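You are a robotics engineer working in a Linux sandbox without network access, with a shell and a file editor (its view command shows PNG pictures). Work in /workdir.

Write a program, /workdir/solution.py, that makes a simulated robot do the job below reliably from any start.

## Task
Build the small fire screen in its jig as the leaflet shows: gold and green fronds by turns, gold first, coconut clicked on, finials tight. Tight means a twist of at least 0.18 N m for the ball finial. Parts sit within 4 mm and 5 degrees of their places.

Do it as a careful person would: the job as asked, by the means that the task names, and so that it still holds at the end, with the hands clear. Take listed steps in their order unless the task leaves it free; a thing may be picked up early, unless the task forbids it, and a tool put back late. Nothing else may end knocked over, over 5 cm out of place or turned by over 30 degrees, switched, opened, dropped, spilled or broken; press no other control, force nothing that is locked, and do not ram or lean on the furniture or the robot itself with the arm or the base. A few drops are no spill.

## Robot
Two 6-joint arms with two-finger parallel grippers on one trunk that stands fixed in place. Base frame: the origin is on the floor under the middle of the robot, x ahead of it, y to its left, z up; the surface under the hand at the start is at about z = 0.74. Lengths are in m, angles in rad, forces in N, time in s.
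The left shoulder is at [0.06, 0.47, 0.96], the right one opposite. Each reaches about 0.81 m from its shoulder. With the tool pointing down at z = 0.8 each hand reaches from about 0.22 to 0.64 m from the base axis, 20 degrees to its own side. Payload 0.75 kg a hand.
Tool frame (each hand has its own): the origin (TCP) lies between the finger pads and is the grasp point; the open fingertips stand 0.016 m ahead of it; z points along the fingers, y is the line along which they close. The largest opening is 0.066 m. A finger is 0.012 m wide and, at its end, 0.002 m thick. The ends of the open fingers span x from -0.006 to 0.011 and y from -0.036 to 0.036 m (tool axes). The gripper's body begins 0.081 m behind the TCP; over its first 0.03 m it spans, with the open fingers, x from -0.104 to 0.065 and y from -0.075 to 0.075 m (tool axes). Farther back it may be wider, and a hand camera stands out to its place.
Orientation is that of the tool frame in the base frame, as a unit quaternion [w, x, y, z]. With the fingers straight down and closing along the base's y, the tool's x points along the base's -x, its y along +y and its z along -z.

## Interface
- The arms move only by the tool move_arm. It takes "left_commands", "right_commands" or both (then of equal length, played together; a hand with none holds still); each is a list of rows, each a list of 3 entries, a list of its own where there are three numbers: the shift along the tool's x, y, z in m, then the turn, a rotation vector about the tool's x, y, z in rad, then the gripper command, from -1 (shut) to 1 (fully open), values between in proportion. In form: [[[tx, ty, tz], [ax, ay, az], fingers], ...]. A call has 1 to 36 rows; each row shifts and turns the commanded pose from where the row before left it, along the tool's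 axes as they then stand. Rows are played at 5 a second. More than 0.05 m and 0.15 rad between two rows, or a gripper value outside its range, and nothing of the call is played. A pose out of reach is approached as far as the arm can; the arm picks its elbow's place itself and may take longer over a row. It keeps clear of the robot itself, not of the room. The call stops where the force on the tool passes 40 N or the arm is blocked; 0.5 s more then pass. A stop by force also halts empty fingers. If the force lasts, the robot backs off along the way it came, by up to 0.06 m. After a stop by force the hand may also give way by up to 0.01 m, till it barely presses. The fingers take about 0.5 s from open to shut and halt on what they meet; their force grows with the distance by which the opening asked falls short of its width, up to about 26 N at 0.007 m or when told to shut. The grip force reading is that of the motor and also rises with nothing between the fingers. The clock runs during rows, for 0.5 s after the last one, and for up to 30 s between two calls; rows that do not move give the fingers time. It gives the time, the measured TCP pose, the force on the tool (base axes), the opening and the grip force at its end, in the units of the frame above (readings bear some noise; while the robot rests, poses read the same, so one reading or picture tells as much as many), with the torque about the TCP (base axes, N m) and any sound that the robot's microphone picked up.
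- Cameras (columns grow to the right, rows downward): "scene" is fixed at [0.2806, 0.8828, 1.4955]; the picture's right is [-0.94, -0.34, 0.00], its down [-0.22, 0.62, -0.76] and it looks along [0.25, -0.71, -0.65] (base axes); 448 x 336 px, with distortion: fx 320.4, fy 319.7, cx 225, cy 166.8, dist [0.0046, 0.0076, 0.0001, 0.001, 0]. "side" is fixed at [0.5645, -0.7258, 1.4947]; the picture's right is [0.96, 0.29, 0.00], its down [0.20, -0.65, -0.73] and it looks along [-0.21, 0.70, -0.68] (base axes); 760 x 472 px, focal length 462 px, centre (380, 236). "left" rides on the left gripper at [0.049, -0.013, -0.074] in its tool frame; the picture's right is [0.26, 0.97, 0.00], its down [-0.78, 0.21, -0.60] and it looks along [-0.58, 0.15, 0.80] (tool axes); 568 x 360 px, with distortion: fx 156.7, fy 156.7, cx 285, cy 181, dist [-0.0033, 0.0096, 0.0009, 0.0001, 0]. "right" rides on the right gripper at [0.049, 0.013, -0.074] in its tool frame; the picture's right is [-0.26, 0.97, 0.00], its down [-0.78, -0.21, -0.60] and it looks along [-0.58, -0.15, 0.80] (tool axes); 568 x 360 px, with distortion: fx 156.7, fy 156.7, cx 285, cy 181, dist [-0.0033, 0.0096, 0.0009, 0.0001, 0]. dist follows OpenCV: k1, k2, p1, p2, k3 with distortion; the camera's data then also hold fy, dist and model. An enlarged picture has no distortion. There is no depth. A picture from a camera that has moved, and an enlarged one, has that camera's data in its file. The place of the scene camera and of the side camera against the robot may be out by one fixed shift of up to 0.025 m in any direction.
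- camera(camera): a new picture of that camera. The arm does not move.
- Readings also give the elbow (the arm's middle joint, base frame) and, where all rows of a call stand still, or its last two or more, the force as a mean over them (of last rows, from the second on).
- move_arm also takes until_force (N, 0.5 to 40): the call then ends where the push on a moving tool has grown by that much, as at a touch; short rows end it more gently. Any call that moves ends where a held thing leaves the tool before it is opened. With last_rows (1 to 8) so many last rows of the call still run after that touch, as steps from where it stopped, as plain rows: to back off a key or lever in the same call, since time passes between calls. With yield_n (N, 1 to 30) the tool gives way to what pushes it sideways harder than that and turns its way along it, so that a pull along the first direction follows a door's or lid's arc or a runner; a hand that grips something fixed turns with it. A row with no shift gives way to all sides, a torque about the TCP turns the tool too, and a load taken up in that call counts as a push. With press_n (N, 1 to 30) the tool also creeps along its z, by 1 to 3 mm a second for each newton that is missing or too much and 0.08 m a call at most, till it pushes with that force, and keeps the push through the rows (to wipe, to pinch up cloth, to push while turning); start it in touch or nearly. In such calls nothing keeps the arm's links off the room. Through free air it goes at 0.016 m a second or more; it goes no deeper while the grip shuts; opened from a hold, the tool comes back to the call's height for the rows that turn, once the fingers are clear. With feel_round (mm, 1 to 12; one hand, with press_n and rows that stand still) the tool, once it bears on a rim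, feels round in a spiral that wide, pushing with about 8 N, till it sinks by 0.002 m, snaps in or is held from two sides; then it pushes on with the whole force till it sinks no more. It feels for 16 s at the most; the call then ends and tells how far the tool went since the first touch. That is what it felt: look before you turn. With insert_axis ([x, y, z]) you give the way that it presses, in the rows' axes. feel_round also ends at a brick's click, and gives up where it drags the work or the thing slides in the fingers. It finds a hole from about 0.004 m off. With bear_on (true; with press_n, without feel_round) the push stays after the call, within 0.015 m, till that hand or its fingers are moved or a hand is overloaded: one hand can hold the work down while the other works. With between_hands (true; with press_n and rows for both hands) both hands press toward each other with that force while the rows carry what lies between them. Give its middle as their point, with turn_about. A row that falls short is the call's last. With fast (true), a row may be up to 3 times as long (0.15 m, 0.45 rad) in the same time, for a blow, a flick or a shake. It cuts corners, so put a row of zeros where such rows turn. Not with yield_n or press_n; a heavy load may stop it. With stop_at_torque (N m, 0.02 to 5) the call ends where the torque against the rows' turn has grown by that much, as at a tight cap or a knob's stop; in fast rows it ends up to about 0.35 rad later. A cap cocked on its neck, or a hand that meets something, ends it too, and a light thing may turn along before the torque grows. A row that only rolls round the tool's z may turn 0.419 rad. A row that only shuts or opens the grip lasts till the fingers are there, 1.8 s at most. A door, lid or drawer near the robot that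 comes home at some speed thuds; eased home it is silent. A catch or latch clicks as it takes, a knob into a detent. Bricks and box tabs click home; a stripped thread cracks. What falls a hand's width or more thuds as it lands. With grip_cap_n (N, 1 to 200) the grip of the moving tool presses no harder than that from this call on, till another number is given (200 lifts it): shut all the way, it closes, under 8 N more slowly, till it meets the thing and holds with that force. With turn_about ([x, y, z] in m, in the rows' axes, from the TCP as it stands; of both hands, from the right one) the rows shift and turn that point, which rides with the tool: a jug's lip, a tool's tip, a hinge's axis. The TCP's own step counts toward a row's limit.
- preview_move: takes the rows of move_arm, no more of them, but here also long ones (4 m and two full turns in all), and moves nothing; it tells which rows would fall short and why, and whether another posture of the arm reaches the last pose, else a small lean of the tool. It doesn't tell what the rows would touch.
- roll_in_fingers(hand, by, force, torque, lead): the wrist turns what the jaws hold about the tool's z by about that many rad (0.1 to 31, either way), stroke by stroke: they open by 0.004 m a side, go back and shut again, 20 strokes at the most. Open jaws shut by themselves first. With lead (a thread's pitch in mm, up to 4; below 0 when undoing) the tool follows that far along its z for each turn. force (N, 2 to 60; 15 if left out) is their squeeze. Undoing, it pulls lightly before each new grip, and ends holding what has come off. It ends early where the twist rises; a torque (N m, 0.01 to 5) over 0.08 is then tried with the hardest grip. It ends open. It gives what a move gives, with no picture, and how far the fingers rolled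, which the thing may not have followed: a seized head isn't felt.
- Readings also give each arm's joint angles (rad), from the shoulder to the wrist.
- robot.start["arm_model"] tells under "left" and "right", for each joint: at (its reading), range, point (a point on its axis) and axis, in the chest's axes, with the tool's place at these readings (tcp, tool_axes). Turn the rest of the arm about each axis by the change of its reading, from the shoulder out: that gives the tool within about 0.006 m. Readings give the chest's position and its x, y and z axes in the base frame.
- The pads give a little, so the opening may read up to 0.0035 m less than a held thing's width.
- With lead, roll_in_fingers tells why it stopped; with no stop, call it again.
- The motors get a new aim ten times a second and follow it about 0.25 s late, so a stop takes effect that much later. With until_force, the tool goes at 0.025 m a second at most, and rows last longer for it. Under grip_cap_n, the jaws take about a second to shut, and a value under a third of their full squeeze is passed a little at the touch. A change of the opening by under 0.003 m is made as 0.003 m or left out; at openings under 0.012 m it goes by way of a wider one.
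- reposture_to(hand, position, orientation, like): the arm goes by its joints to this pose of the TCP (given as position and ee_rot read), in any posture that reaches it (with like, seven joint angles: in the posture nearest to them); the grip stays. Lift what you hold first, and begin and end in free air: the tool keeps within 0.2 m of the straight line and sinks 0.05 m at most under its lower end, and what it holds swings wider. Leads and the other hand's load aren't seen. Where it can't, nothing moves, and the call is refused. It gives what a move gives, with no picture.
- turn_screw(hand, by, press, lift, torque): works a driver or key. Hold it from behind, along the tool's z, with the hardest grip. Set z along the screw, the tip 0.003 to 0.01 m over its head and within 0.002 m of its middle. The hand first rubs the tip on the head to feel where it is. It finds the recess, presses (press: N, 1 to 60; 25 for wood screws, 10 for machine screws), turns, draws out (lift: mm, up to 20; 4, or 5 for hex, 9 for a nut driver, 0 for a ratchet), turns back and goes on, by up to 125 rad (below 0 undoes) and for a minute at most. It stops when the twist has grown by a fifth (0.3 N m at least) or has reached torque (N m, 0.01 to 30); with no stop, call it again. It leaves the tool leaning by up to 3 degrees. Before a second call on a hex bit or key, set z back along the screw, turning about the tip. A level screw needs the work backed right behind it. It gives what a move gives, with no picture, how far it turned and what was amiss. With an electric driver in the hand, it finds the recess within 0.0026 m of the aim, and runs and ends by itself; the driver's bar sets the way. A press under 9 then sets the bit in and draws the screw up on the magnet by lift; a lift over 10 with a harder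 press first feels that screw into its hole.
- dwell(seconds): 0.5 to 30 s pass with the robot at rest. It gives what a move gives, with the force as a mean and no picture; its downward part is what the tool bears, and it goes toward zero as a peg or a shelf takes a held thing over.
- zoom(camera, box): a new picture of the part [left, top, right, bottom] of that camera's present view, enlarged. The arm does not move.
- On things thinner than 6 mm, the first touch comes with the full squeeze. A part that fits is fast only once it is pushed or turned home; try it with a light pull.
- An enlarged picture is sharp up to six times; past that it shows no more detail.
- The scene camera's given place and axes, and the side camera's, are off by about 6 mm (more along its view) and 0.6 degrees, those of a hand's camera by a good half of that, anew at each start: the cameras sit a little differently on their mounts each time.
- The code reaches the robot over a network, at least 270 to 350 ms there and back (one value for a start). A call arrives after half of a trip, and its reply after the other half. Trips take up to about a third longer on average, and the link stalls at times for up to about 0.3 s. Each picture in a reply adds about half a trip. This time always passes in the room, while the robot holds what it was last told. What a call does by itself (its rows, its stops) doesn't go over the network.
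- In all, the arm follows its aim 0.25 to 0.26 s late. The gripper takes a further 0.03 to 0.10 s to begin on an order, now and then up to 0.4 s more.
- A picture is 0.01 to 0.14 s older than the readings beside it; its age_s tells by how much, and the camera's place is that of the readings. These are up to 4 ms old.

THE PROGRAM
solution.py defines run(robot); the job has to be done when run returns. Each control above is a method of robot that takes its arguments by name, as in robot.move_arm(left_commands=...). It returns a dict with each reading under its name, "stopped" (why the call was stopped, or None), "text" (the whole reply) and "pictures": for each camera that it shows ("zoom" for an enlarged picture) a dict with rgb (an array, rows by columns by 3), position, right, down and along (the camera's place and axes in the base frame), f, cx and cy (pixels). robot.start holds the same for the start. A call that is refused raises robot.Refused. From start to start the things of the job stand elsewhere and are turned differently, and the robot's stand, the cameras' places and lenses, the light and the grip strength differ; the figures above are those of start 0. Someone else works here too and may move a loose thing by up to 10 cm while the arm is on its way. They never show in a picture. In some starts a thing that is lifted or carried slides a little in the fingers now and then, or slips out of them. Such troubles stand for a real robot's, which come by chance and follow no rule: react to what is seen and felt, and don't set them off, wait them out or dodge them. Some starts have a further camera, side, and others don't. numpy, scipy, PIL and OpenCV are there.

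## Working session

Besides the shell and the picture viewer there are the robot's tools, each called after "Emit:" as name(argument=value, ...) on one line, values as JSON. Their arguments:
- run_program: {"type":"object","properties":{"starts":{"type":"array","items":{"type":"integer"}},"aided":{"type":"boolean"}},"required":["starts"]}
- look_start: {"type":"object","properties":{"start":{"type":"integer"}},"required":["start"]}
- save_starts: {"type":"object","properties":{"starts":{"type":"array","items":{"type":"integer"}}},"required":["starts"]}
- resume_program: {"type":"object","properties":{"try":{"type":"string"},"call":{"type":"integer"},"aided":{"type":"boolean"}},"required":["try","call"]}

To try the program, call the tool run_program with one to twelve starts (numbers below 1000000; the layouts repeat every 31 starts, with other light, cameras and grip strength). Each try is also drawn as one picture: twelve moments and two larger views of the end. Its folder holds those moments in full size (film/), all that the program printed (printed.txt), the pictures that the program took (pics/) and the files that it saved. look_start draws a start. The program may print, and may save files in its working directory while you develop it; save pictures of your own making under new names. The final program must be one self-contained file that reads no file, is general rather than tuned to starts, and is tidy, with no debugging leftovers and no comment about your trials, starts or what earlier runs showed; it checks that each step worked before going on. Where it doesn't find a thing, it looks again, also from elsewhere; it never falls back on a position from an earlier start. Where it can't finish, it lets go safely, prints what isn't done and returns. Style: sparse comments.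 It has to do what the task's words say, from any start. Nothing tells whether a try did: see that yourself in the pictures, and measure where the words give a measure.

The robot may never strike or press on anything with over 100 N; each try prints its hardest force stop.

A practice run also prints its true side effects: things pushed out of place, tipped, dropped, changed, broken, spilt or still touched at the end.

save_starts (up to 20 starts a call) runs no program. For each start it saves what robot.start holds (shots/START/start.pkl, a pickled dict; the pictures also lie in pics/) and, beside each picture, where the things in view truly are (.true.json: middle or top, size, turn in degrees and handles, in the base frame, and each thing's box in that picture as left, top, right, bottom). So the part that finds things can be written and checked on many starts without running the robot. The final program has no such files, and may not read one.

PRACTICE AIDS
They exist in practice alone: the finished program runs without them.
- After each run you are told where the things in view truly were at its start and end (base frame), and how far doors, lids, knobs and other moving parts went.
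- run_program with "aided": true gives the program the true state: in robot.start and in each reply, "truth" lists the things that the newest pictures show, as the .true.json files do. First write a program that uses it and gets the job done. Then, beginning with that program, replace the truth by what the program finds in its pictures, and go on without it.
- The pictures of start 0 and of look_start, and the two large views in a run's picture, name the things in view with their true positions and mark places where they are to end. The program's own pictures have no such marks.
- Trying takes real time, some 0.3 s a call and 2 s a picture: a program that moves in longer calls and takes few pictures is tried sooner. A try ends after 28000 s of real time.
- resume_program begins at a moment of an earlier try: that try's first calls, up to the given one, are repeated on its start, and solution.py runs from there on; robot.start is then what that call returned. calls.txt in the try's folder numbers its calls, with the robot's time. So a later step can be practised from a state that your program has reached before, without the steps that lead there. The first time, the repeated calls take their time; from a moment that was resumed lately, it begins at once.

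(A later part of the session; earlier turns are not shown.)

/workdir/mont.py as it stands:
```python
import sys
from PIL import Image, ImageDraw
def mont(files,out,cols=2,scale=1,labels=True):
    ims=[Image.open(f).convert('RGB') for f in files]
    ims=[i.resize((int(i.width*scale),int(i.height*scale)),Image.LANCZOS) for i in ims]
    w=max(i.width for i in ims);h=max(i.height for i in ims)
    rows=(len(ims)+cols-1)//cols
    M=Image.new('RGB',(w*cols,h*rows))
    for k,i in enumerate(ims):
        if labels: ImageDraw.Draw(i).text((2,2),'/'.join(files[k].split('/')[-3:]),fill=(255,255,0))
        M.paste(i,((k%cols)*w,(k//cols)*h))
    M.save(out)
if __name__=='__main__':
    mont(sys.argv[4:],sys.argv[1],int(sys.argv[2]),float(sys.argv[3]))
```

```bash
cd /workdir; cat dev/p5.py; cat src/e_arm.py; cat dev/main.py; cat dev/cfg.py
```

```text
"kinematic run: perfect tracking, no pictures"
from p1 import *
import lib,traceback
def getworld(n):
    if '_' not in n: return world(n)
    from rp import at_ck
    n,k=(n+'@0').split('@')[:2]; return at_ck(n.replace('_','_start'),int(k))
def kin(J,only,log):
    M=J.motion; clock=[0]; want=[0]
    def reply(stop=None,text=''): return {'stopped':stop,'text':text,**{a+k:[0,0,0] for a in('left','right') for k in('_wrist_force','_wrist_torque','_gripper_force')}}
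    def play(paths,opening=None,**o):
        clock[0]+=.2*max(map(len,paths.values()))+.9
        for a,p in paths.items():
            if opening is not None: a.width=a.opening=opening
            setq(a,p[-1])
        M.heard+=' click'
        if o and log[-1][:1]!='~': log.extend(['','~%d'%(6*max(map(len,paths.values())))])
        r=reply('torque' if 'stop_at_torque' in o else None)
        for a in('left','right'): r[a+'_wrist_torque']=[0,0,.4]
        return r
    def call(control,**k):
        if 'like' in k: a=J.sight.hands[k['hand']]; setq(a,np.delete(k['like'],2)*a.signs); clock[0]+=3
        return reply()
    def fingers(a,o,f=0): a.opening=o; a.width=o or want[0]; setq(a,a.q); clock[0]+=1.5; return reply()
    take=J.take
    def take2(part,leg,l): want[0]=leg.grip.width; log.append(leg.arm.name[0].upper()+{'fit':'','lay down':'_','hand over':'>','keep':'k'}[leg.kind]); take(part,leg,l)
    def press(a,f):
        if a.held and a.held.name=='coconut': setq(a,a.solve(shift(z=-J.seats[12].misfit(a.held.pose)[0])@a.tool.pose))
        M.heard+=' click'; return reply()
    def check(p,*a,**k):
        if p.name=='finial' and isinstance(p.parent,Body): p.put(p.parent,at(z=227.5),doubt(1,1))
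        clock[0]+=2; return True
    M.play,M.call,M.set_fingers,M.press,J.take,J.sight.check=play,call,fingers,press,take2,check
    M.robot.reposture_to=M.robot.move_arm=M.robot.dwell=None
    def hunt(p,l): raise Trouble('?')
    J.sight.hunt=hunt; lib.print=lambda e:log.append('!'+str(e).replace('the ','')[:28]+'!')
    out=[]
    for seat in [None]+J.seats:
        name=seat.name if seat else 'clear'; t=time.time(); log.clear()
        if not only or any(o in name for o in only):
            J.planner.daring=0.
            for _ in range(8):
                try: J.fill(seat) if seat else J.clear_jig()
                except Trouble as e: lib.print(e)
                ok=seat.part if seat else J.jig_clear
                if ok: break
            if len([l for l in log if l[:1] not in '~'])>2 or not ok or time.time()-t>8: out.append(''.join(w[:2] for w in name.split()[:2])+':'+''.join(log)+('' if ok else ' FAIL')+(f'({time.time()-t:.0f}s)' if time.time()-t>8 else ''))
        if seat and not seat.part:
            for a in J.arms: a.held=None; a.width=.066; setq(a,a.solve(lookouts(a.side)[-1],1))
            part=[b for b in J.scene.bodies if b.name==seat.name and b not in[s.part for s in J.seats]][0]
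            h=seat.hosts[0].part; part.put(h,inv(h.pose)@seat.pose(),doubt(.1,.1)); part.found=True; seat.part=part
    return ' '.join(out)+f' sim {clock[0]:.0f}'
if __name__=='__main__':
  ns=[a for a in sys.argv[1:] if a[0].isdigit()]
  for n in ns:
    J=getworld(n); NOTE[0]=print if len(ns)==1 else lambda *a:0; t=time.time()
    try: print(n,J.scene.jig.pose[:2,3],kin(J,[a for a in sys.argv[1:] if not a[0].isdigit()],[]),'cpu',round(time.time()-t),flush=True)
    except Exception: print(n," ".join(traceback.format_exc()[-300:].split()))
# ---------------------------------------------------------------- arms

UPPER_ARM, ELBOW_OFFSET, FOREARM, HAND = 0.30585, 0.19595, 0.3, 0.19974
LOWEST = np.array([-3.05, -1.81, 0.04, -3.05, -1.83, -3.05])
HIGHEST = np.array([3.05, 1.22, 3.1, 3.05, 2.19, 3.05])
SOFTNESS = np.array([2.4, 2.42, 2.23, 11.4, 6.4, 20.0]) * 1e-3  # rad per N m
LINK_WEIGHTS = [(7.75, (0, 0, 0.208, 1)), (7.26, (0, 0, 0.186, 1)), (7.85, (-0.01, 0, -0.115, 1))]
LIFT_LIMIT = 11.7  # N m of load beyond which the shoulder can be lowered but not raised
WIDE_OPEN, FULL_GRIP = 0.066, 200
PLAY = doubt(0.2, 0.7)
FINGERS = [Shape([s.at(R=np.diag([1, side, 1])) for s in finger_shape()]) for side in (1, -1)]
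PALM = Shape(palm_shape())
LINK = Shape([rod(ROBOT, 48, -45, 320, n=8, weight=0)])


def arm_links(q):
    """Poses of upper arm, forearm and tool as seen from the shoulder."""
    q = np.moveaxis(q, -1, 0)
    upper, fore = rz(q[0]) @ ry(q[1] + ELBOW_OFFSET), rz(q[0]) @ ry(q[1] + q[2])
    tool = fore @ rz(q[3]) @ ry(q[4]) @ rz(q[5])
    elbow = UPPER_ARM * upper[..., 2]
    return pose(upper), pose(fore, elbow), pose(tool, elbow + FOREARM * fore[..., 2] + HAND * tool[..., 2])


def joint_twists(q):
    """Axis and moment of each joint, one per row."""
    upper, fore, tool = arm_links(q)
    elbow, wrist = fore[:3, 3], apply(tool, -HAND * EZ)
    axes = np.array([EZ, upper[:3, 1], upper[:3, 1], fore[:3, 2], fore[:3, :3] @ rz(q[3])[:, 1], tool[:3, 2]])
    return np.column_stack([axes, cross([0 * EZ, 0 * EZ, elbow, wrist, wrist, wrist], axes)])


def joint_torques(twists, point, force):
    return twists @ np.concatenate([cross(point, force), force])


def arm_angles(T, bend):
    """Joint angles for tool poses as seen from the shoulder, with the wrist bent to the side given by bend."""
    wrist = T[..., :3, 3] - HAND * T[..., :3, 2]
    d = np.clip(norm(wrist), 0.05, UPPER_ARM + FOREARM - 1e-9)
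    lean = np.arctan2(norm(wrist[..., :2]), wrist[..., 2])
    upper = lean - np.arccos((UPPER_ARM ** 2 + d * d - FOREARM ** 2) / (2 * UPPER_ARM * d)) - ELBOW_OFFSET
    fore = lean + np.arccos((FOREARM ** 2 + d * d - UPPER_ARM ** 2) / (2 * FOREARM * d))
    waist = np.arctan2(wrist[..., 1], wrist[..., 0])
    W = np.swapaxes(rz(waist) @ ry(fore), -1, -2) @ T[..., :3, :3]
    angles = (waist, upper, fore - upper, np.arctan2(bend * W[..., 1, 2], bend * W[..., 0, 2]),
              bend * np.arccos(np.clip(W[..., 2, 2], -1, 1)), np.arctan2(bend * W[..., 2, 1], -bend * W[..., 2, 0]))
    return np.stack(np.broadcast_arrays(*angles), -1)


def leeway(q):
    """How far the joints are from their limits, a straight elbow and a straight wrist."""
    limits = np.minimum(q - LOWEST, HIGHEST - q).min(-1)
    return np.minimum(limits, np.minimum(0.6 * (q[..., 2] - ELBOW_OFFSET - 0.2), np.abs(q[..., 4]) - 0.2))


def shoulder_load(q, weight, point):
    """Torque on the shoulder from the arm and from a weight at this point of the tool's frame."""
    links = arm_links(q)
    moment = sum(w * M[..., :2, :] @ centre for (w, centre), M in zip(LINK_WEIGHTS, links))
    moment = moment + weight * ((links[2][..., :2, :3] @ point[..., None])[..., 0] + links[2][..., :2, 3])
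    return moment[..., 0] * np.cos(q[..., 0]) + moment[..., 1] * np.sin(q[..., 0])


class Joints(Frame):
    def __init__(self, parent, slot, q):
        super().__init__(parent.belief, parent, slot)
        self.q, self.offsets, self.cached = q, None, None

    def current(self):
        if self.offsets is not self.belief.values[self.slot]:
            self.offsets = self.belief.values[self.slot]
            self.cached = arm_links(self.q + self.offsets)[2], joint_twists(self.q + self.offsets).T
        return self.cached

    @property
    def local(self):
        return self.current()[0]

    def own_rates(self):
        return adjoint(self.parent.pose) @ self.current()[1]


class Arm:
    """Relates readings to true poses, and wanted joint angles to the commands that give them."""

    def __init__(self, belief, name, start):
        self.belief, self.name, self.side = belief, name, 1 if name == 'left' else -1
        self.signs = np.array([-self.side, 1, 1, -self.side, 1, -self.side])
        self.shoulder = np.array([0.06, 0.47 * self.side, 0.96])
        s = self.side
        mount = pose(square_up([[0.257 * s, -0.7756, -0.5767], [0.9664, 0.206 * s, 0.153 * s], [0, -0.5966, 0.8025]]),
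                     (0.0485, -0.013 * s, -0.0737))
        self.base = Frame(belief, None, belief.add(pose(p=self.shoulder), doubt(0.3, 4)))
        self.offsets = belief.add(np.zeros(6), np.diag(np.square([0.015, 0.015, 0.015, 0.033, 0.033, 0.033])))
        self.mount = belief.add(mount, doubt(0.5, (3.5, 3.5, 6)))
        self.play_slots = [belief.add(np.eye(4), PLAY) for _ in range(7)]
        self.held, self.pictured, self.opening = None, False, WIDE_OPEN
        self.sense, self.push = np.zeros(6), np.zeros(6)
        self.q = self.angles(start)
        self.read(start)
        self.commanded = self.command_for(self.q)

    def angles(self, reply):
        """The coarse joint readings, refined by the finer position reading."""
        q = np.delete(reply[self.name + '_joint angles'], 2) * self.signs
        tip, twists = arm_links(q)[2][:3, 3], joint_twists(q)
        J = twists[:, 3:] + cross(twists[:, :3], tip)
        return q + J @ np.linalg.solve(J.T @ J + 0.04 * np.eye(3), reply[self.name + '_position'] - self.shoulder - tip)

    def read(self, reply):
        belief, q, old = self.belief, self.angles(reply), self.play_slots[0]
        travel = np.abs(q - self.q) @ [2, 2, 2, 1, 1, 1]
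        if travel > 0.012:
            if self.pictured:
                self.play_slots, self.pictured = self.play_slots[1:] + [old], False
            belief.fade(old, self.play_slots[0], np.exp(-0.02 - 0.25 * travel), PLAY)
        self.q, self.width = q, reply[self.name + '_grip_width']
        self.tool = Frame(belief, Joints(self.base, self.offsets, q), self.play_slots[0])
        self.camera = Frame(belief, self.tool, self.mount)
        self.fingers = [Frame(belief, self.tool, offset=shift(y=side * self.width / 2), shape=shape)
                        for side, shape in zip((1, -1), FINGERS)]
        self.solids = self.fingers + [Frame(belief, self.tool, offset=np.eye(4), shape=PALM)]
        self.solids += [Frame(belief, None, offset=M, shape=LINK) for M in self.links(q)[:2]]
        if self.held:
            self.held.parent = self.tool

    def links(self, q):
        upper, fore, tool = (self.base.pose @ M for M in arm_links(q + self.belief.values[self.offsets]))
        return upper, fore, tool @ self.tool.local

    def solve(self, T, bend=None):
        """The readings at which the tool truly has these poses."""
        offsets = self.belief.values[self.offsets]
        bend = np.sign(self.q[4] + offsets[4]) if bend is None else bend
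        return arm_angles(inv(self.base.pose) @ T @ inv(self.tool.local), bend) - offsets

    def overloaded(self, q):
        weight, point = (self.held.weight, apply(self.held.local, self.held.balance)) if self.held else (0, EZ)
        return shoulder_load(q, weight, point) > LIFT_LIMIT

    def command_for(self, q):
        """The pose to command so that the soft joints come to rest at q despite weight, friction and the push."""
        links, twists = arm_links(q), joint_twists(q)
        tool, tip = links[2], links[2][:3, 3]
        weights = [(w, M[:3] @ centre, last) for (w, centre), M, last in zip(LINK_WEIGHTS, links, (1, 2, 5))]
        if self.held:
            weights.append((self.held.weight, apply(tool @ self.held.local, self.held.balance), 5))
        load = sum(joint_torques(twists, point, -w * EZ) * (np.arange(6) <= last) for w, point, last in weights)
        load = load - joint_torques(twists, tip, self.push[3:]) - twists[:, :3] @ self.push[:3]
        friction = (np.array([2.8, 3.2, 2.7, 3.2, 3.7, 2.8]) + [0, 1.45, 1.1, 0, 0, 0] * np.abs(load)) * 1e-3
        return arm_links(q - SOFTNESS * load - [0, 0.0012, 0, 0, 0, 0] + self.sense * friction)[2]

    def rows(self, path, openings):
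        rows, last = [], self.q
        for q, opening in zip(path, openings):
            self.sense, last = np.clip(self.sense + (q - last) / 0.0003, -1, 1), q
            step = inv(self.commanded) @ self.command_for(q)
            step = blend(np.eye(4), step, 1 / max(1, norm(step[:3, 3]) / 0.0495, norm(rotvec(step)) / 0.149))
            rows.append([step[:3, 3].tolist(), rotvec(step).tolist(), float(np.clip(2 * opening / WIDE_OPEN - 1, -1, 1))])
            self.commanded, self.opening = self.commanded @ step, opening
        return rows

    def settle(self, trust):
        """Corrects the commanded pose, which is only reckoned, by where the free arm has come to rest."""
        self.commanded = blend(self.commanded, self.command_for(self.q), trust)


def paced(corners, pace):
    """Joint angles, one set per row, along straight joint moves with the tool going about pace a row."""
    path = []
    for a, b in zip(corners[:-1], corners[1:]):
        T = arm_links(np.linspace(a, b, 9))[2]
        steps = inv(T[:-1]) @ T[1:]
        turn = min(0.125, 5 * pace)
        count = max(8 * norm(steps[:, :3, 3]).max() / pace, 8 * norm(rotvec(steps)).max() / turn, np.abs(b - a).max() / 0.16)
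        path += list(np.linspace(a, b, int(count) + 2)[1:])
    before = path[-2] if len(path) > 1 else corners[0]
    return [0.7 * corners[0] + 0.3 * path[0], *path[:-1], 0.25 * before + 0.75 * path[-1], path[-1]]
from lib import *
from rec import Rec
import traceback
def run(robot):
    r=Rec(robot); NOTE[0]=r.log; cnt=[0]
    def name(): cnt[0]+=1; return f'look_{r.n:04d}_{cnt[0]}.jpg'
    SHOW[0]=name
    cfg={}; exec(open('/workdir/dev/cfg.py').read(),globals(),cfg)
    here=os.path.basename(os.getcwd()); key=lambda d:np.round(np.concatenate([d['left_joint angles'],d['right_joint angles']]),3)
    if r.start['time_s']>0:
        fs=glob.glob(f'/workdir/runs/*_start{r.num}*/ck_*.pkl'); f=min(sorted(fs)[::-1],key=lambda f:round(abs(float(f.split('_')[-1][:-4])-r.start['time_s']),1))
        d=pickle.load(open(f,'rb')); r.log('resume',f,r.start['time_s']); r.start=d['start']; r.n=d['n']
        for p in r.start['pictures'].values(): p['rgb']=np.zeros(p['shape'],np.uint8)
        J=Job(r); restore(J,d['snap'])
    else: J=Job(r)
    start={k:v for k,v in r.start.items() if k!='pictures'}; start['pictures']={c:{**{k:v for k,v in p.items() if k!='rgb'},'shape':p['rgb'].shape} for c,p in r.start['pictures'].items()}
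    def ck(label):
        if r.lastname in('zoom','camera'): J.motion.call(r.dwell,seconds=.5)
        pickle.dump(dict(start=start,n=r.n,snap=snapshot(J)),open(f'ck_{r.n}_{r.time:.1f}.pkl','wb')); r.log('=====' if label else '--',label,'call',r.n)
    import lib; lib.checkpoint=ck; lib.REC=r
    try: cfg['go'](J,r,ck)
    except Exception: r.log('CRASH',traceback.format_exc()[-900:])
def go(J,r,ck):
    try: J.assemble() if J.scene.jig.found else J.build()
    except Trouble as t: r.log('TROUBLE',t)
    J.wind_up(); r.log('END',[s.name for s in J.seats if not s.part][:1])
```

```bash
cd /workdir; for f in runs/01[3-6]_*/log.txt; do grep -n "slipped out" $f | grep TROUBLE | while IFS=: read n rest; do echo "$(echo $f | cut -d/ -f2) $n $(echo $rest | cut -c1-90) || $(head -$n $f | grep " plan \| aside " | tail -1 | cut -c1-150) || grips since plan: $(head -$n $f | tac | sed '/ plan \| aside /q' | grep -c ' grip ')"; done; done | cut -c1-330; cat dev/h4.py; sed -n 1,60p src/a_geom.py | grep -n "import"
```

```text
015_start45 254 [266 428s c32] TROUBLE a move was stopped: the arching gold frond slipped out || [259 411s c32] plan arching gold frond [5.1] ['fit left at [0, 0, 7] tilt 39>39 lee 0.49 0.24 q4 1.0 1.0'] || grips since plan: 1
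015_start46 813 [856 1424s c147] TROUBLE a move was stopped: the plain rail slipped out || [850 1409s c147] plan plain rail [12.05] ['fit left at [0, -15, 12] tilt 42>44 lee 0.22 0.23 q4 1.4 1.3'] || grips since plan: 1
015_start46 922 [983 1649s c188] TROUBLE a move was stopped: the finial slipped out || [975 1631s c187] plan finial [inf 4.5] ['lay down right at [0, 0, 28] tilt 2>2 lee 0.54 0.45 q4 0.7 1.1', 'fit left at [0, 0, 28] tilt 25>26 lee 0.41  || grips since plan: 1
015_start46 955 [1022 1712s c192] TROUBLE a move was stopped: the finial slipped out || [1009 1687s c192] plan finial [ inf 4.42] ['lay down right at [0, 0, 28] tilt 13>11 lee 0.38 0.57 q4 0.6 0.8', 'fit left at [0, 0, 28] tilt 26>26 lee  || grips since plan: 1
015_start47 148 [213 320s c31] TROUBLE a move was stopped: the trunk slipped out || [203 293s c29] plan trunk [9.96  inf] ['hand over left at [0, 8, 40] tilt 5>84 lee 0.50 0.71 q4 0.7 1.4', 'fit right at [0, 27, 80] tilt 73>69 lee 0.5 || grips since plan: 1
015_start48 291 [358 553s c45] TROUBLE a move was stopped: the arching green frond slipped out || [351 530s c45] plan arching green frond [ 9.62 14.79] ['fit right at [0, 0, 7] tilt 42>38 lee 0.43 0.25 q4 0.6 0.9'] || grips since plan: 1
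015_start50 449 [548 795s c51] TROUBLE a move was stopped: the coconut slipped out || [520 717s c49] plan coconut [5.3] ['fit right at [0, 0, 15] tilt 46>48 lee 0.34 0.28 q4 1.3 0.9'] || grips since plan: 1
016_start46 331 [348 566s c54] TROUBLE a move was stopped: the rising gold frond slipped out || [329 520s c53] plan rising gold frond [26.9  21.08] ['hand over left at [0, 0, 7] tilt 43>43 lee 0.36 0.74 q4 1.5 0.9', 'fit right at [-7, 42, 16] til || grips since plan: 2
016_start48 246 [272 465s c50] TROUBLE a move was stopped: the arching gold frond slipped out || [265 445s c50] plan arching gold frond [3.62] ['fit left at [0, 0, 7] tilt 51>49 lee 0.48 0.53 q4 1.2 1.0'] || grips since plan: 1
016_start54 573 [589 1083s c112] TROUBLE a move was stopped: the upright green frond slipped out || [588 1081s c112] plan upright green frond [3.02] ['fit right at [1, 0, 8] tilt 43>38 lee 0.48 0.26 q4 0.7 1.2'] || grips since plan: 0
016_start55 411 [426 757s c99] TROUBLE a move was stopped: the rising gold frond slipped out || [417 719s c99] plan rising gold frond [16.15 25.14] ['fit left at [-7, 42, 16] tilt 4>95 lee 0.58 0.42 q4 0.9 1.3'] || grips since plan: 1
016_start55 670 [750 1241s c153] TROUBLE a move was stopped: the coconut slipped out || [749 1236s c153] plan coconut [3.09] ['fit left at [0, 0, 14] tilt 180>21 lee -0.24 0.26 q4 0.0 1.5'] || grips since plan: 0
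016_start55 785 [850 1385s c162] TROUBLE a move was stopped: the coconut slipped out || [849 1381s c162] plan coconut [2.12] ['fit left at [3, -2, 18] tilt 180>15 lee -0.24 0.21 q4 0.0 1.5'] || grips since plan: 0
016_start55 935 [979 1570s c170] TROUBLE a move was stopped: the coconut slipped out || [911 1473s c168] plan coconut [2.63] ['fit left at [0, 1, 15] tilt 180>20 lee -0.24 0.31 q4 0.0 1.4'] || grips since plan: 0
016_start57 378 [369 645s c73] TROUBLE a move was stopped: the rising gold frond slipped out || [359 620s c72] plan rising gold frond [18.98] ['hand over left at [2, -3, 7] tilt 44>44 lee 0.57 0.57 q4 0.8 0.8', 'fit right at [-7, 42, 16] tilt 72> || grips since plan: 1
016_start58 41 [55 81s c23] TROUBLE a move was stopped: the trunk slipped out || [43 57s c23] aside trunk ['lay down left at [0, 0, 8] tilt 27>26 lee 0.43 0.04 q4 0.6 0.8'] [array([ 0.32, -0.16,  0.75])] || grips since plan: 1
016_start58 165 [191 326s c45] TROUBLE a move was stopped: the trunk slipped out || [183 305s c45] plan trunk [10.22   inf] ['hand over right at [0, 8, 40] tilt 16>81 lee 0.49 0.83 q4 1.2 1.2', 'fit left at [0, 27, 80] tilt 49>86 lee  || grips since plan: 1
016_start59 341 [394 609s c57] TROUBLE a move was stopped: the rising gold frond slipped out || [385 584s c57] plan rising gold frond [21.99] ['hand over left at [-1, 1, 4] tilt 75>75 lee 0.60 0.60 q4 1.2 1.2', 'fit right at [-9, 53, 22] tilt 44> || grips since plan: 1
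016_start59 414 [477 764s c70] TROUBLE a move was stopped: the rising green frond slipped out || [467 740s c70] plan rising green frond [21.11] ['hand over right at [0, 0, 8] tilt 74>74 lee 0.71 0.71 q4 0.9 0.9', 'fit left at [-9, -53, 22] tilt 84 || grips since plan: 1
016_start59 500 [561 929s c99] TROUBLE a move was stopped: the upright gold frond slipped out || [551 906s c99] plan upright gold frond [5.23] ['fit left at [0, 0, 7] tilt 47>47 lee 0.61 0.36 q4 1.0 1.1'] || grips since plan: 1
016_start59 535 [721 1065s c119] TROUBLE a move was stopped: the upright gold frond slipped out || [712 1046s c119] plan upright gold frond [5.16] ['fit left at [0, 0, 7] tilt 48>47 lee 0.67 0.36 q4 1.1 1.1'] || grips since plan: 1
016_start60 147 [170 309s c45] TROUBLE a move was stopped: the trunk slipped out || [162 291s c44] plan trunk [5.73] ['fit left at [0, 17, 60] tilt 29>75 lee 0.21 0.06 q4 1.7 1.4'] || grips since plan: 1
016_start60 383 [417 741s c70] TROUBLE a move was stopped: the rising green frond slipped out || [399 697s c69] plan rising green frond [26.91 21.99] ['hand over right at [0, 0, 7] tilt 2>57 lee 0.38 0.54 q4 1.1 1.2', 'fit left at [-7, -42, 16] ti || grips since plan: 2
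016_start60 395 [435 773s c79] TROUBLE a move was stopped: the rising green frond slipped out || [429 746s c78] plan rising green frond [16.07 18.8 ] ['fit right at [-7, -42, 16] tilt 9>100 lee 0.39 0.38 q4 1.1 -1.4'] || grips since plan: 1
016_start60 560 [655 1120s c136] TROUBLE a move was stopped: the coconut slipped out || [649 1070s c135] plan coconut [4.78] ['fit right at [0, 0, 15] tilt 34>38 lee 0.53 0.27 q4 0.7 1.1'] || grips since plan: 1
016_start60 1072 [1714 2226s c254] TROUBLE a move was stopped: the plain rail slipped out || [1713 2211s c254] plan plain rail [  inf   inf 45.56] ['lay down left at [1, 12, 14] tilt 180>42 lee -0.24 0.82 q4 0.0 1.4', 'keep left at [1, 12, 14] || grips since plan: 0
016_start61 373 [402 691s c60] TROUBLE a move was stopped: the rising green frond slipped out || [381 643s c59] plan rising green frond [30.85 22.86] ['hand over right at [0, 0, 7] tilt 9>44 lee 0.23 0.49 q4 1.2 0.8', 'fit left at [-7, -42, 16] ti || grips since plan: 2
016_start61 454 [492 846s c78] TROUBLE a move was stopped: the upright gold frond slipped out || [483 831s c77] plan upright gold frond [8.05] ['fit left at [0, 0, 7] tilt 51>49 lee 0.70 0.51 q4 1.0 1.0'] || grips since plan: 1
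016_start61 516 [685 1046s c108] TROUBLE a move was stopped: the upright gold frond slipped out || [676 1024s c108] plan upright gold frond [14.39 26.73] ['fit left at [0, 0, 7] tilt 52>49 lee 0.74 0.51 q4 0.9 1.0'] || grips since plan: 1
016_start63 412 [412 732s c65] TROUBLE a move was stopped: the rising green frond slipped out || [393 679s c64] plan rising green frond [26.7  24.72] ['hand over right at [0, 0, 7] tilt 24>108 lee 0.30 0.73 q4 1.4 1.4', 'fit left at [-7, -42, 16]  || grips since plan: 2
016_start72 430 [439 762s c93] TROUBLE a move was stopped: the rising green frond slipped out || [415 713s c91] plan rising green frond [27.03 22.31] ['hand over right at [0, 0, 7] tilt 1>75 lee 0.27 0.70 q4 1.2 1.1', 'fit left at [-7, -42, 16] ti || grips since plan: 2
from p4 import *
NOTE[0]=lambda *a:0
for n in sys.argv[1:]:
    J=prep(n,16); seat=J.seats[16]; P=J.planner; part=J.loose(seat.name)[0]
    src=P.source(part,P.solids(part)); G=src.grips; goal=Station(P,part,G,seat.targets(),seat.way(),src.solids)
    g=np.flatnonzero(np.isfinite(src.cost.min(1)+goal.cost.min(1))&(abs(G.point[:,1])<.04)); src.check(*src.best(g)); goal.check(*goal.best(g)); goal.check(*goal.best(g))
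    g,i=goal.best(g); T=goal.poses[i]@G.pose[g]; az=np.round(np.arcsin(T[:,2,1]*np.sign(T[:,0,1]))/DEG/12)*12; c=src.cost[g,0]+goal.cost[g,i]+G.cost[g]
    print(n,J.scene.jig.pose[:2,3])
    for k in(0,1):
      for a in sorted(set(az)):
        m=np.flatnonzero((az==a)&(G.arm[g]==k))
        if len(m) and a>=0:
            j=m[(np.minimum(src.cost[g,0],99)+goal.cost[g,i])[m].argmin()]; print('  ','LR'[k],a,len(m),np.isfinite(src.cost[g[m],0]).sum(),np.isfinite(goal.cost[g[m],i[m]]).sum(),np.isfinite(c[m]).sum(),f'src {src.cost[g[j],0]:.1f} goal {goal.cost[g[j],i[j]]:.1f}',T[j,:3,2],goal.q[g[j],i[j]],round(float(shoulder_load(goal.q[g[j],i[j]],3.1,0*EZ)),1))
2:import itertools
3:from collections import Counter
4:from contextlib import suppress
5:from functools import cached_property
7:import cv2
8:import numpy as np
9:from scipy.interpolate import CubicSpline
10:from scipy.sparse.csgraph import dijkstra
11:from scipy.spatial import ConvexHull
12:from scipy.spatial.distance import cdist
13:from scipy.spatial.transform import Rotation
```

```bash
cd /workdir; sed -n 490,545p runs/016_start59/log.txt | cut -c1-210; echo; sed -n 446,458p runs/016_start61/log.txt | cut -c1-210
```

```text
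[551 906s c99] plan upright gold frond [5.23] ['fit left at [0, 0, 7] tilt 47>47 lee 0.61 0.36 q4 1.0 1.1']
[552 913s c99] travel right 3 26 [-1.3 -0.9  0.6]mm [-0.1 -0.1  0.2]deg [ 0.1  -0.96  2.32  0.55  1.2  -0.68]
[553 918s c99] travel left 2 24 [-1.   2.1  1.7]mm [-0.1 -0.1  0.1]deg [ 0.18  0.53  1.96 -0.93  1.1  -0.73]
[555 918s c99] look upright gold frond ['left', 'scene'] [ 0.  -0.3  0.4]mm [-0.1 -0.   1.2]deg upright g:0.87/1480 gold rack:0.90/2005 f:0.97/583 f:0.85/561
[556 921s c99]   glide 0.0 [5.2 8.3 3.9]mm [-0.  -0.5  1. ]deg [0.8 3.5 5.2] [ 0.08  0.02 -0.06] 
[557 922s c99]   glide 0.0 [5.1 8.1 3.8]mm [-0.  -0.5  1. ]deg [0.3 3.5 5.9] [ 0.12  0.03 -0.09] 
[558 924s c99]   glide 0.0 [4.7 7.6 2.5]mm [-0.2 -0.5  1.5]deg [-0.4  6.   6.9] [ 0.15 -0.04  0.1 ] 
[559 925s c99]   glide 0.0 [3.8 5.4 2. ]mm [-0.2 -0.3  1.2]deg [2.  6.4 8.8] [0.14 0.01 0.03] 
[560 927s c99] grip upright gold frond 16.8 20.8
[561 929s c99] STOP move_arm stopped in row 4 (left hand): the held thing left the tool; the commanded pose is now the measured one
[561 929s c99] TROUBLE a move was stopped: the upright gold frond slipped out
[561 929s c99] --  call 561
[562 935s c99] travel left 2 24 [ 3.5 -0.1 -1. ]mm [-0.4  1.  -0.2]deg [-0.11 -0.97  2.33 -0.46  1.16  0.73]
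[565 935s c99] look upright gold frond ['side', 'scene', 'left'] [-1.8  2.8 -3.4]mm [3.9 5.2 5.4]deg upright g:0.07/2416 gold rack:0.06/3849
[566 935s c99] look upright gold frond ['side', 'scene', 'left', 'right'] [ 0.4  2.8 -2.8]mm [-0.2 -5.7  2.7]deg upright g:0.05/2796 gold rack:0.09/5088
[566 935s c99] look upright gold frond ['side', 'scene', 'left', 'right'] [-4.5 12.2 -4.9]mm [  1.3 -15.3 -11.6]deg upright g:0.08/2883 gold rack:0.10/5298
[573 935s c101] find upright gold frond [array([ 1.  , 17.23]), array([ 0.09, 61.18]), array([   0.31, 1950.07])] [(0.0, [367, 203, 759]), (0.0, [350, 279, 759])]
[612 964s c105] travel left 2 11 [ 2.7  2.2 -1.5]mm [ 0.   0.6 -0.1]deg [-0.97 -0.17  1.51  0.25  1.5  -0.59]
[613 967s c105] travel right 2 11 [-0.7 -0.4 -0.9]mm [-0.2  0.2  0.1]deg [ 0.93 -0.15  1.47 -0.14  1.56  0.62]
[653 992s c110] travel left 2 22 [ 1.7  1.8 -2.6]mm [-0.2  0.5  0.1]deg [-0.39  0.19  1.07  0.06  1.51  2.41]
[654 998s c110] travel right 2 22 [-1.   1.9 -0.2]mm [0.  0.2 0.1]deg [ 0.36  0.22  1.01  0.05  1.6  -2.38]
[693 998s c115] find upright gold frond [array([   0.56, 1080.48]), array([   0.47, 1021.8 ]), array([  0.15, 780.45])] [(0.8, [405, 319, 750]), (0.7, [458, 346, 758])]
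[694 998s c115] find upright gold frond [array([  0.32, 717.62]), array([  0.77, 539.34]), array([  0.13, 708.79])] [(0.9, [436, 344, 758]), (0.8, [463, 342, 756])]
[694 998s c116] plan upright gold frond [7.95] ['fit left at [10, 46, 53] tilt 53>43 lee 0.33 0.28 q4 0.8 1.3']
[695 1025s c116] travel right 2 20 [ 2.  -0.6  0.7]mm [-0.  -0.1 -0.3]deg [ 0.11 -0.95  2.32  0.54  1.18 -0.67]
[696 1033s c116] travel left 3 35 [ 1.1 -1.1  0.5]mm [-0.2  0.1  0.2]deg [-0.07  0.21  2.78 -2.64  0.78  2.39]
[698 1033s c116] look upright gold frond ['left', 'scene'] [ 0.5  5.3 -0.9]mm [0.4 1.7 1.3]deg upright g:0.19/1289 gold rack:0.14/2829 rail rack:0.93/562 f:0.50/280 f:0.74/528
[699 1033s c116] look upright gold frond ['left', 'scene', 'right'] [-0.   3.9 -2.9]mm [-1.4  1.4  0.4]deg upright g:0.14/1722 gold rack:0.13/4016 rail rack:0.91/1349 f:0.61/372 f:0.74/592
[699 1033s c117] look upright gold frond ['left', 'scene', 'right'] [ -1.6  18.9 -21. ]mm [-7.5 14.8 11.4]deg upright g:0.38/1484 gold rack:0.15/4091 rail rack:0.94/1350 f:0.59/384 f:0.70/596
[699 1033s c117] TROUBLE the upright gold frond is not where it was expected
[700 1036s c117] --  call 700
[701 1041s c117] travel left 2 19 [-0.1 -0.2 -2. ]mm [-0.3  0.2  0.2]deg [-0.13 -0.99  2.35 -0.45  1.14  0.71]
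[701 1041s c117] review gold rack
[708 1041s c118] find gold rack [array([   0.91, 4324.6 ]), array([   0.91, 4324.71])] [(2.4, [485, 347, 739]), (-inf, [484, 345, 740])]
[709 1046s c118] --  call 709
[712 1046s c118] look upright gold frond ['side', 'scene', 'left'] [-0.1  0.5  1.5]mm [ 0.   1.6 -0.2]deg upright g:0.78/3036 gold rack:0.94/3713
[712 1046s c119] plan upright gold frond [5.16] ['fit left at [0, 0, 7] tilt 48>47 lee 0.67 0.36 q4 1.1 1.1']
[713 1054s c119] travel left 2 23 [1.5 0.7 1.1]mm [-0.5 -0.1 -0.2]deg [ 0.23  0.49  2.05 -0.8   1.19 -0.62]
[715 1054s c119] look upright gold frond ['left', 'scene'] [-0.3 -0.3  0.1]mm [-0.5  1.9  1. ]deg upright g:0.82/1288 gold rack:0.93/2177 f:0.93/568 f:0.94/567
[716 1057s c119]   glide 0.0 [7.  8.3 2.4]mm [ 0.1 -1.   1.7]deg [1.3 5.4 8. ] [ 0.15 -0.01 -0.05] 
[717 1058s c119]   glide 0.0 [6.1 7.9 2.5]mm [ 0.1 -0.8  1.6]deg [1.5 4.3 7.9] [ 0.21 -0.11  0.09] 
[718 1059s c119]   glide 0.0 [3.1 4.3 1.7]mm [-0.  -0.3  0.8]deg [ 1.3  4.9 10.1] [ 0.25 -0.12  0.07] 
[719 1060s c119]   glide 0.0 [3.5 4.7 1. ]mm [ 0.1 -0.5  0.9]deg [ 3.3  5.9 10.6] [ 0.21 -0.07  0.05] 
[720 1063s c119] grip upright gold frond 16.8 20.8
[721 1065s c119] STOP move_arm stopped in row 5 (left hand): the held thing left the tool; the commanded pose is now the measured one
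[721 1065s c119] TROUBLE a move was stopped: the upright gold frond slipped out
[721 1065s c119] --  call 721
[722 1070s c119] travel left 2 24 [ 3.2  1.4 -1.8]mm [-0.2  0.6 -0.3]deg [-0.1  -0.97  2.34 -0.47  1.16  0.74]
[725 1070s c119] look upright gold frond ['side', 'scene', 'left'] [ 2.3 -0.7  0.7]mm [-3.9 -0.4  2.6]deg upright g:0.09/2972 gold rack:0.07/3817
[726 1070s c120] look upright gold frond ['side', 'scene', 'left', 'right'] [ 2.7 -0.1  1.4]mm [-3.2  1.9  5.3]deg upright g:0.08/3529 gold rack:0.07/5346
[726 1070s c120] look upright gold frond ['side', 'scene', 'left', 'right'] [-20.6  23.4   7. ]mm [ -3.9  -1.2 -14.3]deg upright g:0.77/3190 gold rack:0.08/5652
[726 1070s c122] plan upright gold frond [29.78   inf] ['fit left at [10, 46, 53] tilt 41>37 lee 0.52 0.21 q4 1.3 1.3']
[727 1079s c122] travel left 2 14 [-0.5 -0.7 -3.9]mm [-0.3  0.3  0.3]deg [ 0.27  0.43  1.85 -0.52  1.42  2.5 ]
[729 1079s c122] look upright gold frond ['left', 'side'] [-0.6  0.7  0.9]mm [0.8 1.5 1.2]deg upright g:0.76/2079 gold rack:0.11/2436 f:0.37/332 f:0.50/677
[730 1082s c122]   glide 0.0 [ 1.5  1.5 -1.4]mm [-0.2 -0.  -0.2]deg [ 0.4 -0.7  2.1] [ 0.    0.08 -0.08] 
[731 1083s c122]   glide 0.0 [ 1.2  1.4 -1.3]mm [0.  0.2 0.3]deg [ 2.8  0.2 -1.1] [ 0.04 -0.01  0.03] 

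[484 834s c77] travel left 2 3 [-0.8 -2.1 -1.2]mm [ 0.1  0.4 -0.3]deg [ 0.17  0.44  2.15 -1.06  1.07 -0.66]
[486 834s c78] look upright gold frond ['left', 'scene'] [ 0.2  0.5 -0.3]mm [-0.6 -1.  -0.5]deg upright g:0.91/1365 gold rack:0.85/2188 f:0.99/538 f:0.83/509
[487 837s c78]   glide 0.0 [5.1 6.7 2.6]mm [-0.2 -0.4  1.2]deg [-1.4  4.8  8.1] [ 0.12 -0.03 -0.1 ] 
[488 838s c78]   glide 0.0 [5.9 6.7 2.3]mm [-0. -1.  1.]deg [1.2 5.7 6.6] [ 0.17  0.03 -0.04] 
[489 839s c78]   glide 0.0 [4.9 7.  1.5]mm [-0.  -0.3  1.3]deg [0.5 6.2 8.2] [0.24 0.01 0.04] 
[490 841s c78]   glide 0.0 [3.8 5.5 0.8]mm [ 0.  -0.3  0.9]deg [2.2 8.4 9.5] [0.31 0.   0.  ] 
[491 843s c78] grip upright gold frond 17.1 20.8
[492 846s c78] STOP move_arm stopped in row 5 (left hand): the held thing left the tool; the commanded pose is now the measured one
[492 846s c78] TROUBLE a move was stopped: the upright gold frond slipped out
[492 846s c78] --  call 492
[493 851s c78] travel left 2 25 [ 2.6  0.  -2.6]mm [0.4 0.3 0. ]deg [-0.13 -0.94  2.33 -0.51  1.16  0.72]
[496 851s c78] look upright gold frond ['side', 'scene', 'left'] [-1.1  3.  -3.6]mm [-4.9  3.5  0.7]deg upright g:0.05/2551 gold rack:0.18/4356
[497 851s c78] look upright gold frond ['side', 'scene', 'left', 'right'] [-1.5  3.3 -3.1]mm [-3.9  7.2  2.9]deg upright g:0.05/2897 gold rack:0.14/5458
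```

```bash
cd /workdir; rm -f v/*; ls runs/016_start59/look_055* runs/016_start59/look_0715* runs/016_start61/look_0486*; python dev/mont.py v/a.png 1 1 runs/016_start59/look_0555* runs/016_start61/look_0486* 2>&1 || python mont.py v/a.png 1 1 runs/016_start59/look_0555* runs/016_start61/look_0486*; grep -h "find coconut" runs/016_start{59,61,58,63}/log.txt | head -12 | cut -c1-200
```

```text
runs/016_start59/look_0550_97.jpg
runs/016_start59/look_0555_98.jpg
runs/016_start59/look_0715_106.jpg
runs/016_start61/look_0486_85.jpg
python3.13: can't open file '/workdir/dev/mont.py': [Errno 2] No such file or directory
[33 23s c17] find coconut [array([  0.57, 792.45]), array([  0.57, 781.44]), array([  0.94, 664.  ])] [(2.3, [358, -261, 763]), (2.3, [356, -262, 764])]
[35 23s c17] find coconut [array([ 0.75, 32.  ]), array([ 0.42, 48.  ]), array([  0.08, 536.  ])] [(0.2, [579, 283, 761]), (0.2, [588, 254, 746])]
[38 23s c17] find coconut [array([ 0.43, 28.  ]), array([ 0.67, 36.  ]), array([  0.13, 532.  ])] [(0.2, [576, 259, 761]), (0.2, [574, 272, 763])]
[41 23s c18] find coconut [array([ 0.33, 48.  ]), array([ 0.44, 36.  ]), array([  0.13, 540.  ])] [(0.2, [586, 277, 754]), (0.2, [589, 282, 757])]
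[36 24s c17] find coconut [array([0., 0.]), array([  0.02, 496.  ])] [(0.1, [870, 368, 750]), (0.0, [865, 341, 788])]
[39 24s c17] find coconut [array([ 0.4, 20. ]), array([0., 0.]), array([  0.07, 488.  ])] [(0.1, [873, 371, 753]), (0.1, [863, 368, 772])]
[42 24s c18] find coconut [array([ 0.33, 12.  ]), array([ 0.5, 16. ]), array([  0.08, 488.  ])] [(0.1, [890, 385, 744]), (0.1, [886, 387, 766])]
[552 974s c91] find coconut [array([ 0.33, 24.  ]), array([0., 0.]), array([  0.06, 200.  ])] [(0.1, [577, 41, 759]), (0.1, [571, 373, 759])]
[555 974s c91] find coconut [array([ 0.58, 48.  ]), array([ 0.5, 64. ]), array([  0.03, 296.  ])] [(0.2, [801, 475, 759]), (0.1, [591, 14, 752])]
[558 974s c92] find coconut [array([ 0.59, 68.  ]), array([ 0.6, 20. ]), array([  0., 264.])] [(0.1, [592, 16, 751]), (0.1, [824, 498, 746])]
[598 974s c97] find coconut [array([  0.61, 644.  ]), array([  0.62, 664.  ]), array([  0.96, 636.  ])] [(1.9, [307, -178, 763]), (1.8, [307, -182, 761])]
[35 24s c18] find coconut [array([  0.44, 720.  ]), array([  0.46, 732.  ]), array([  0.98, 700.  ])] [(2.3, [322, -357, 761]), (2.2, [321, -359, 761])]
```

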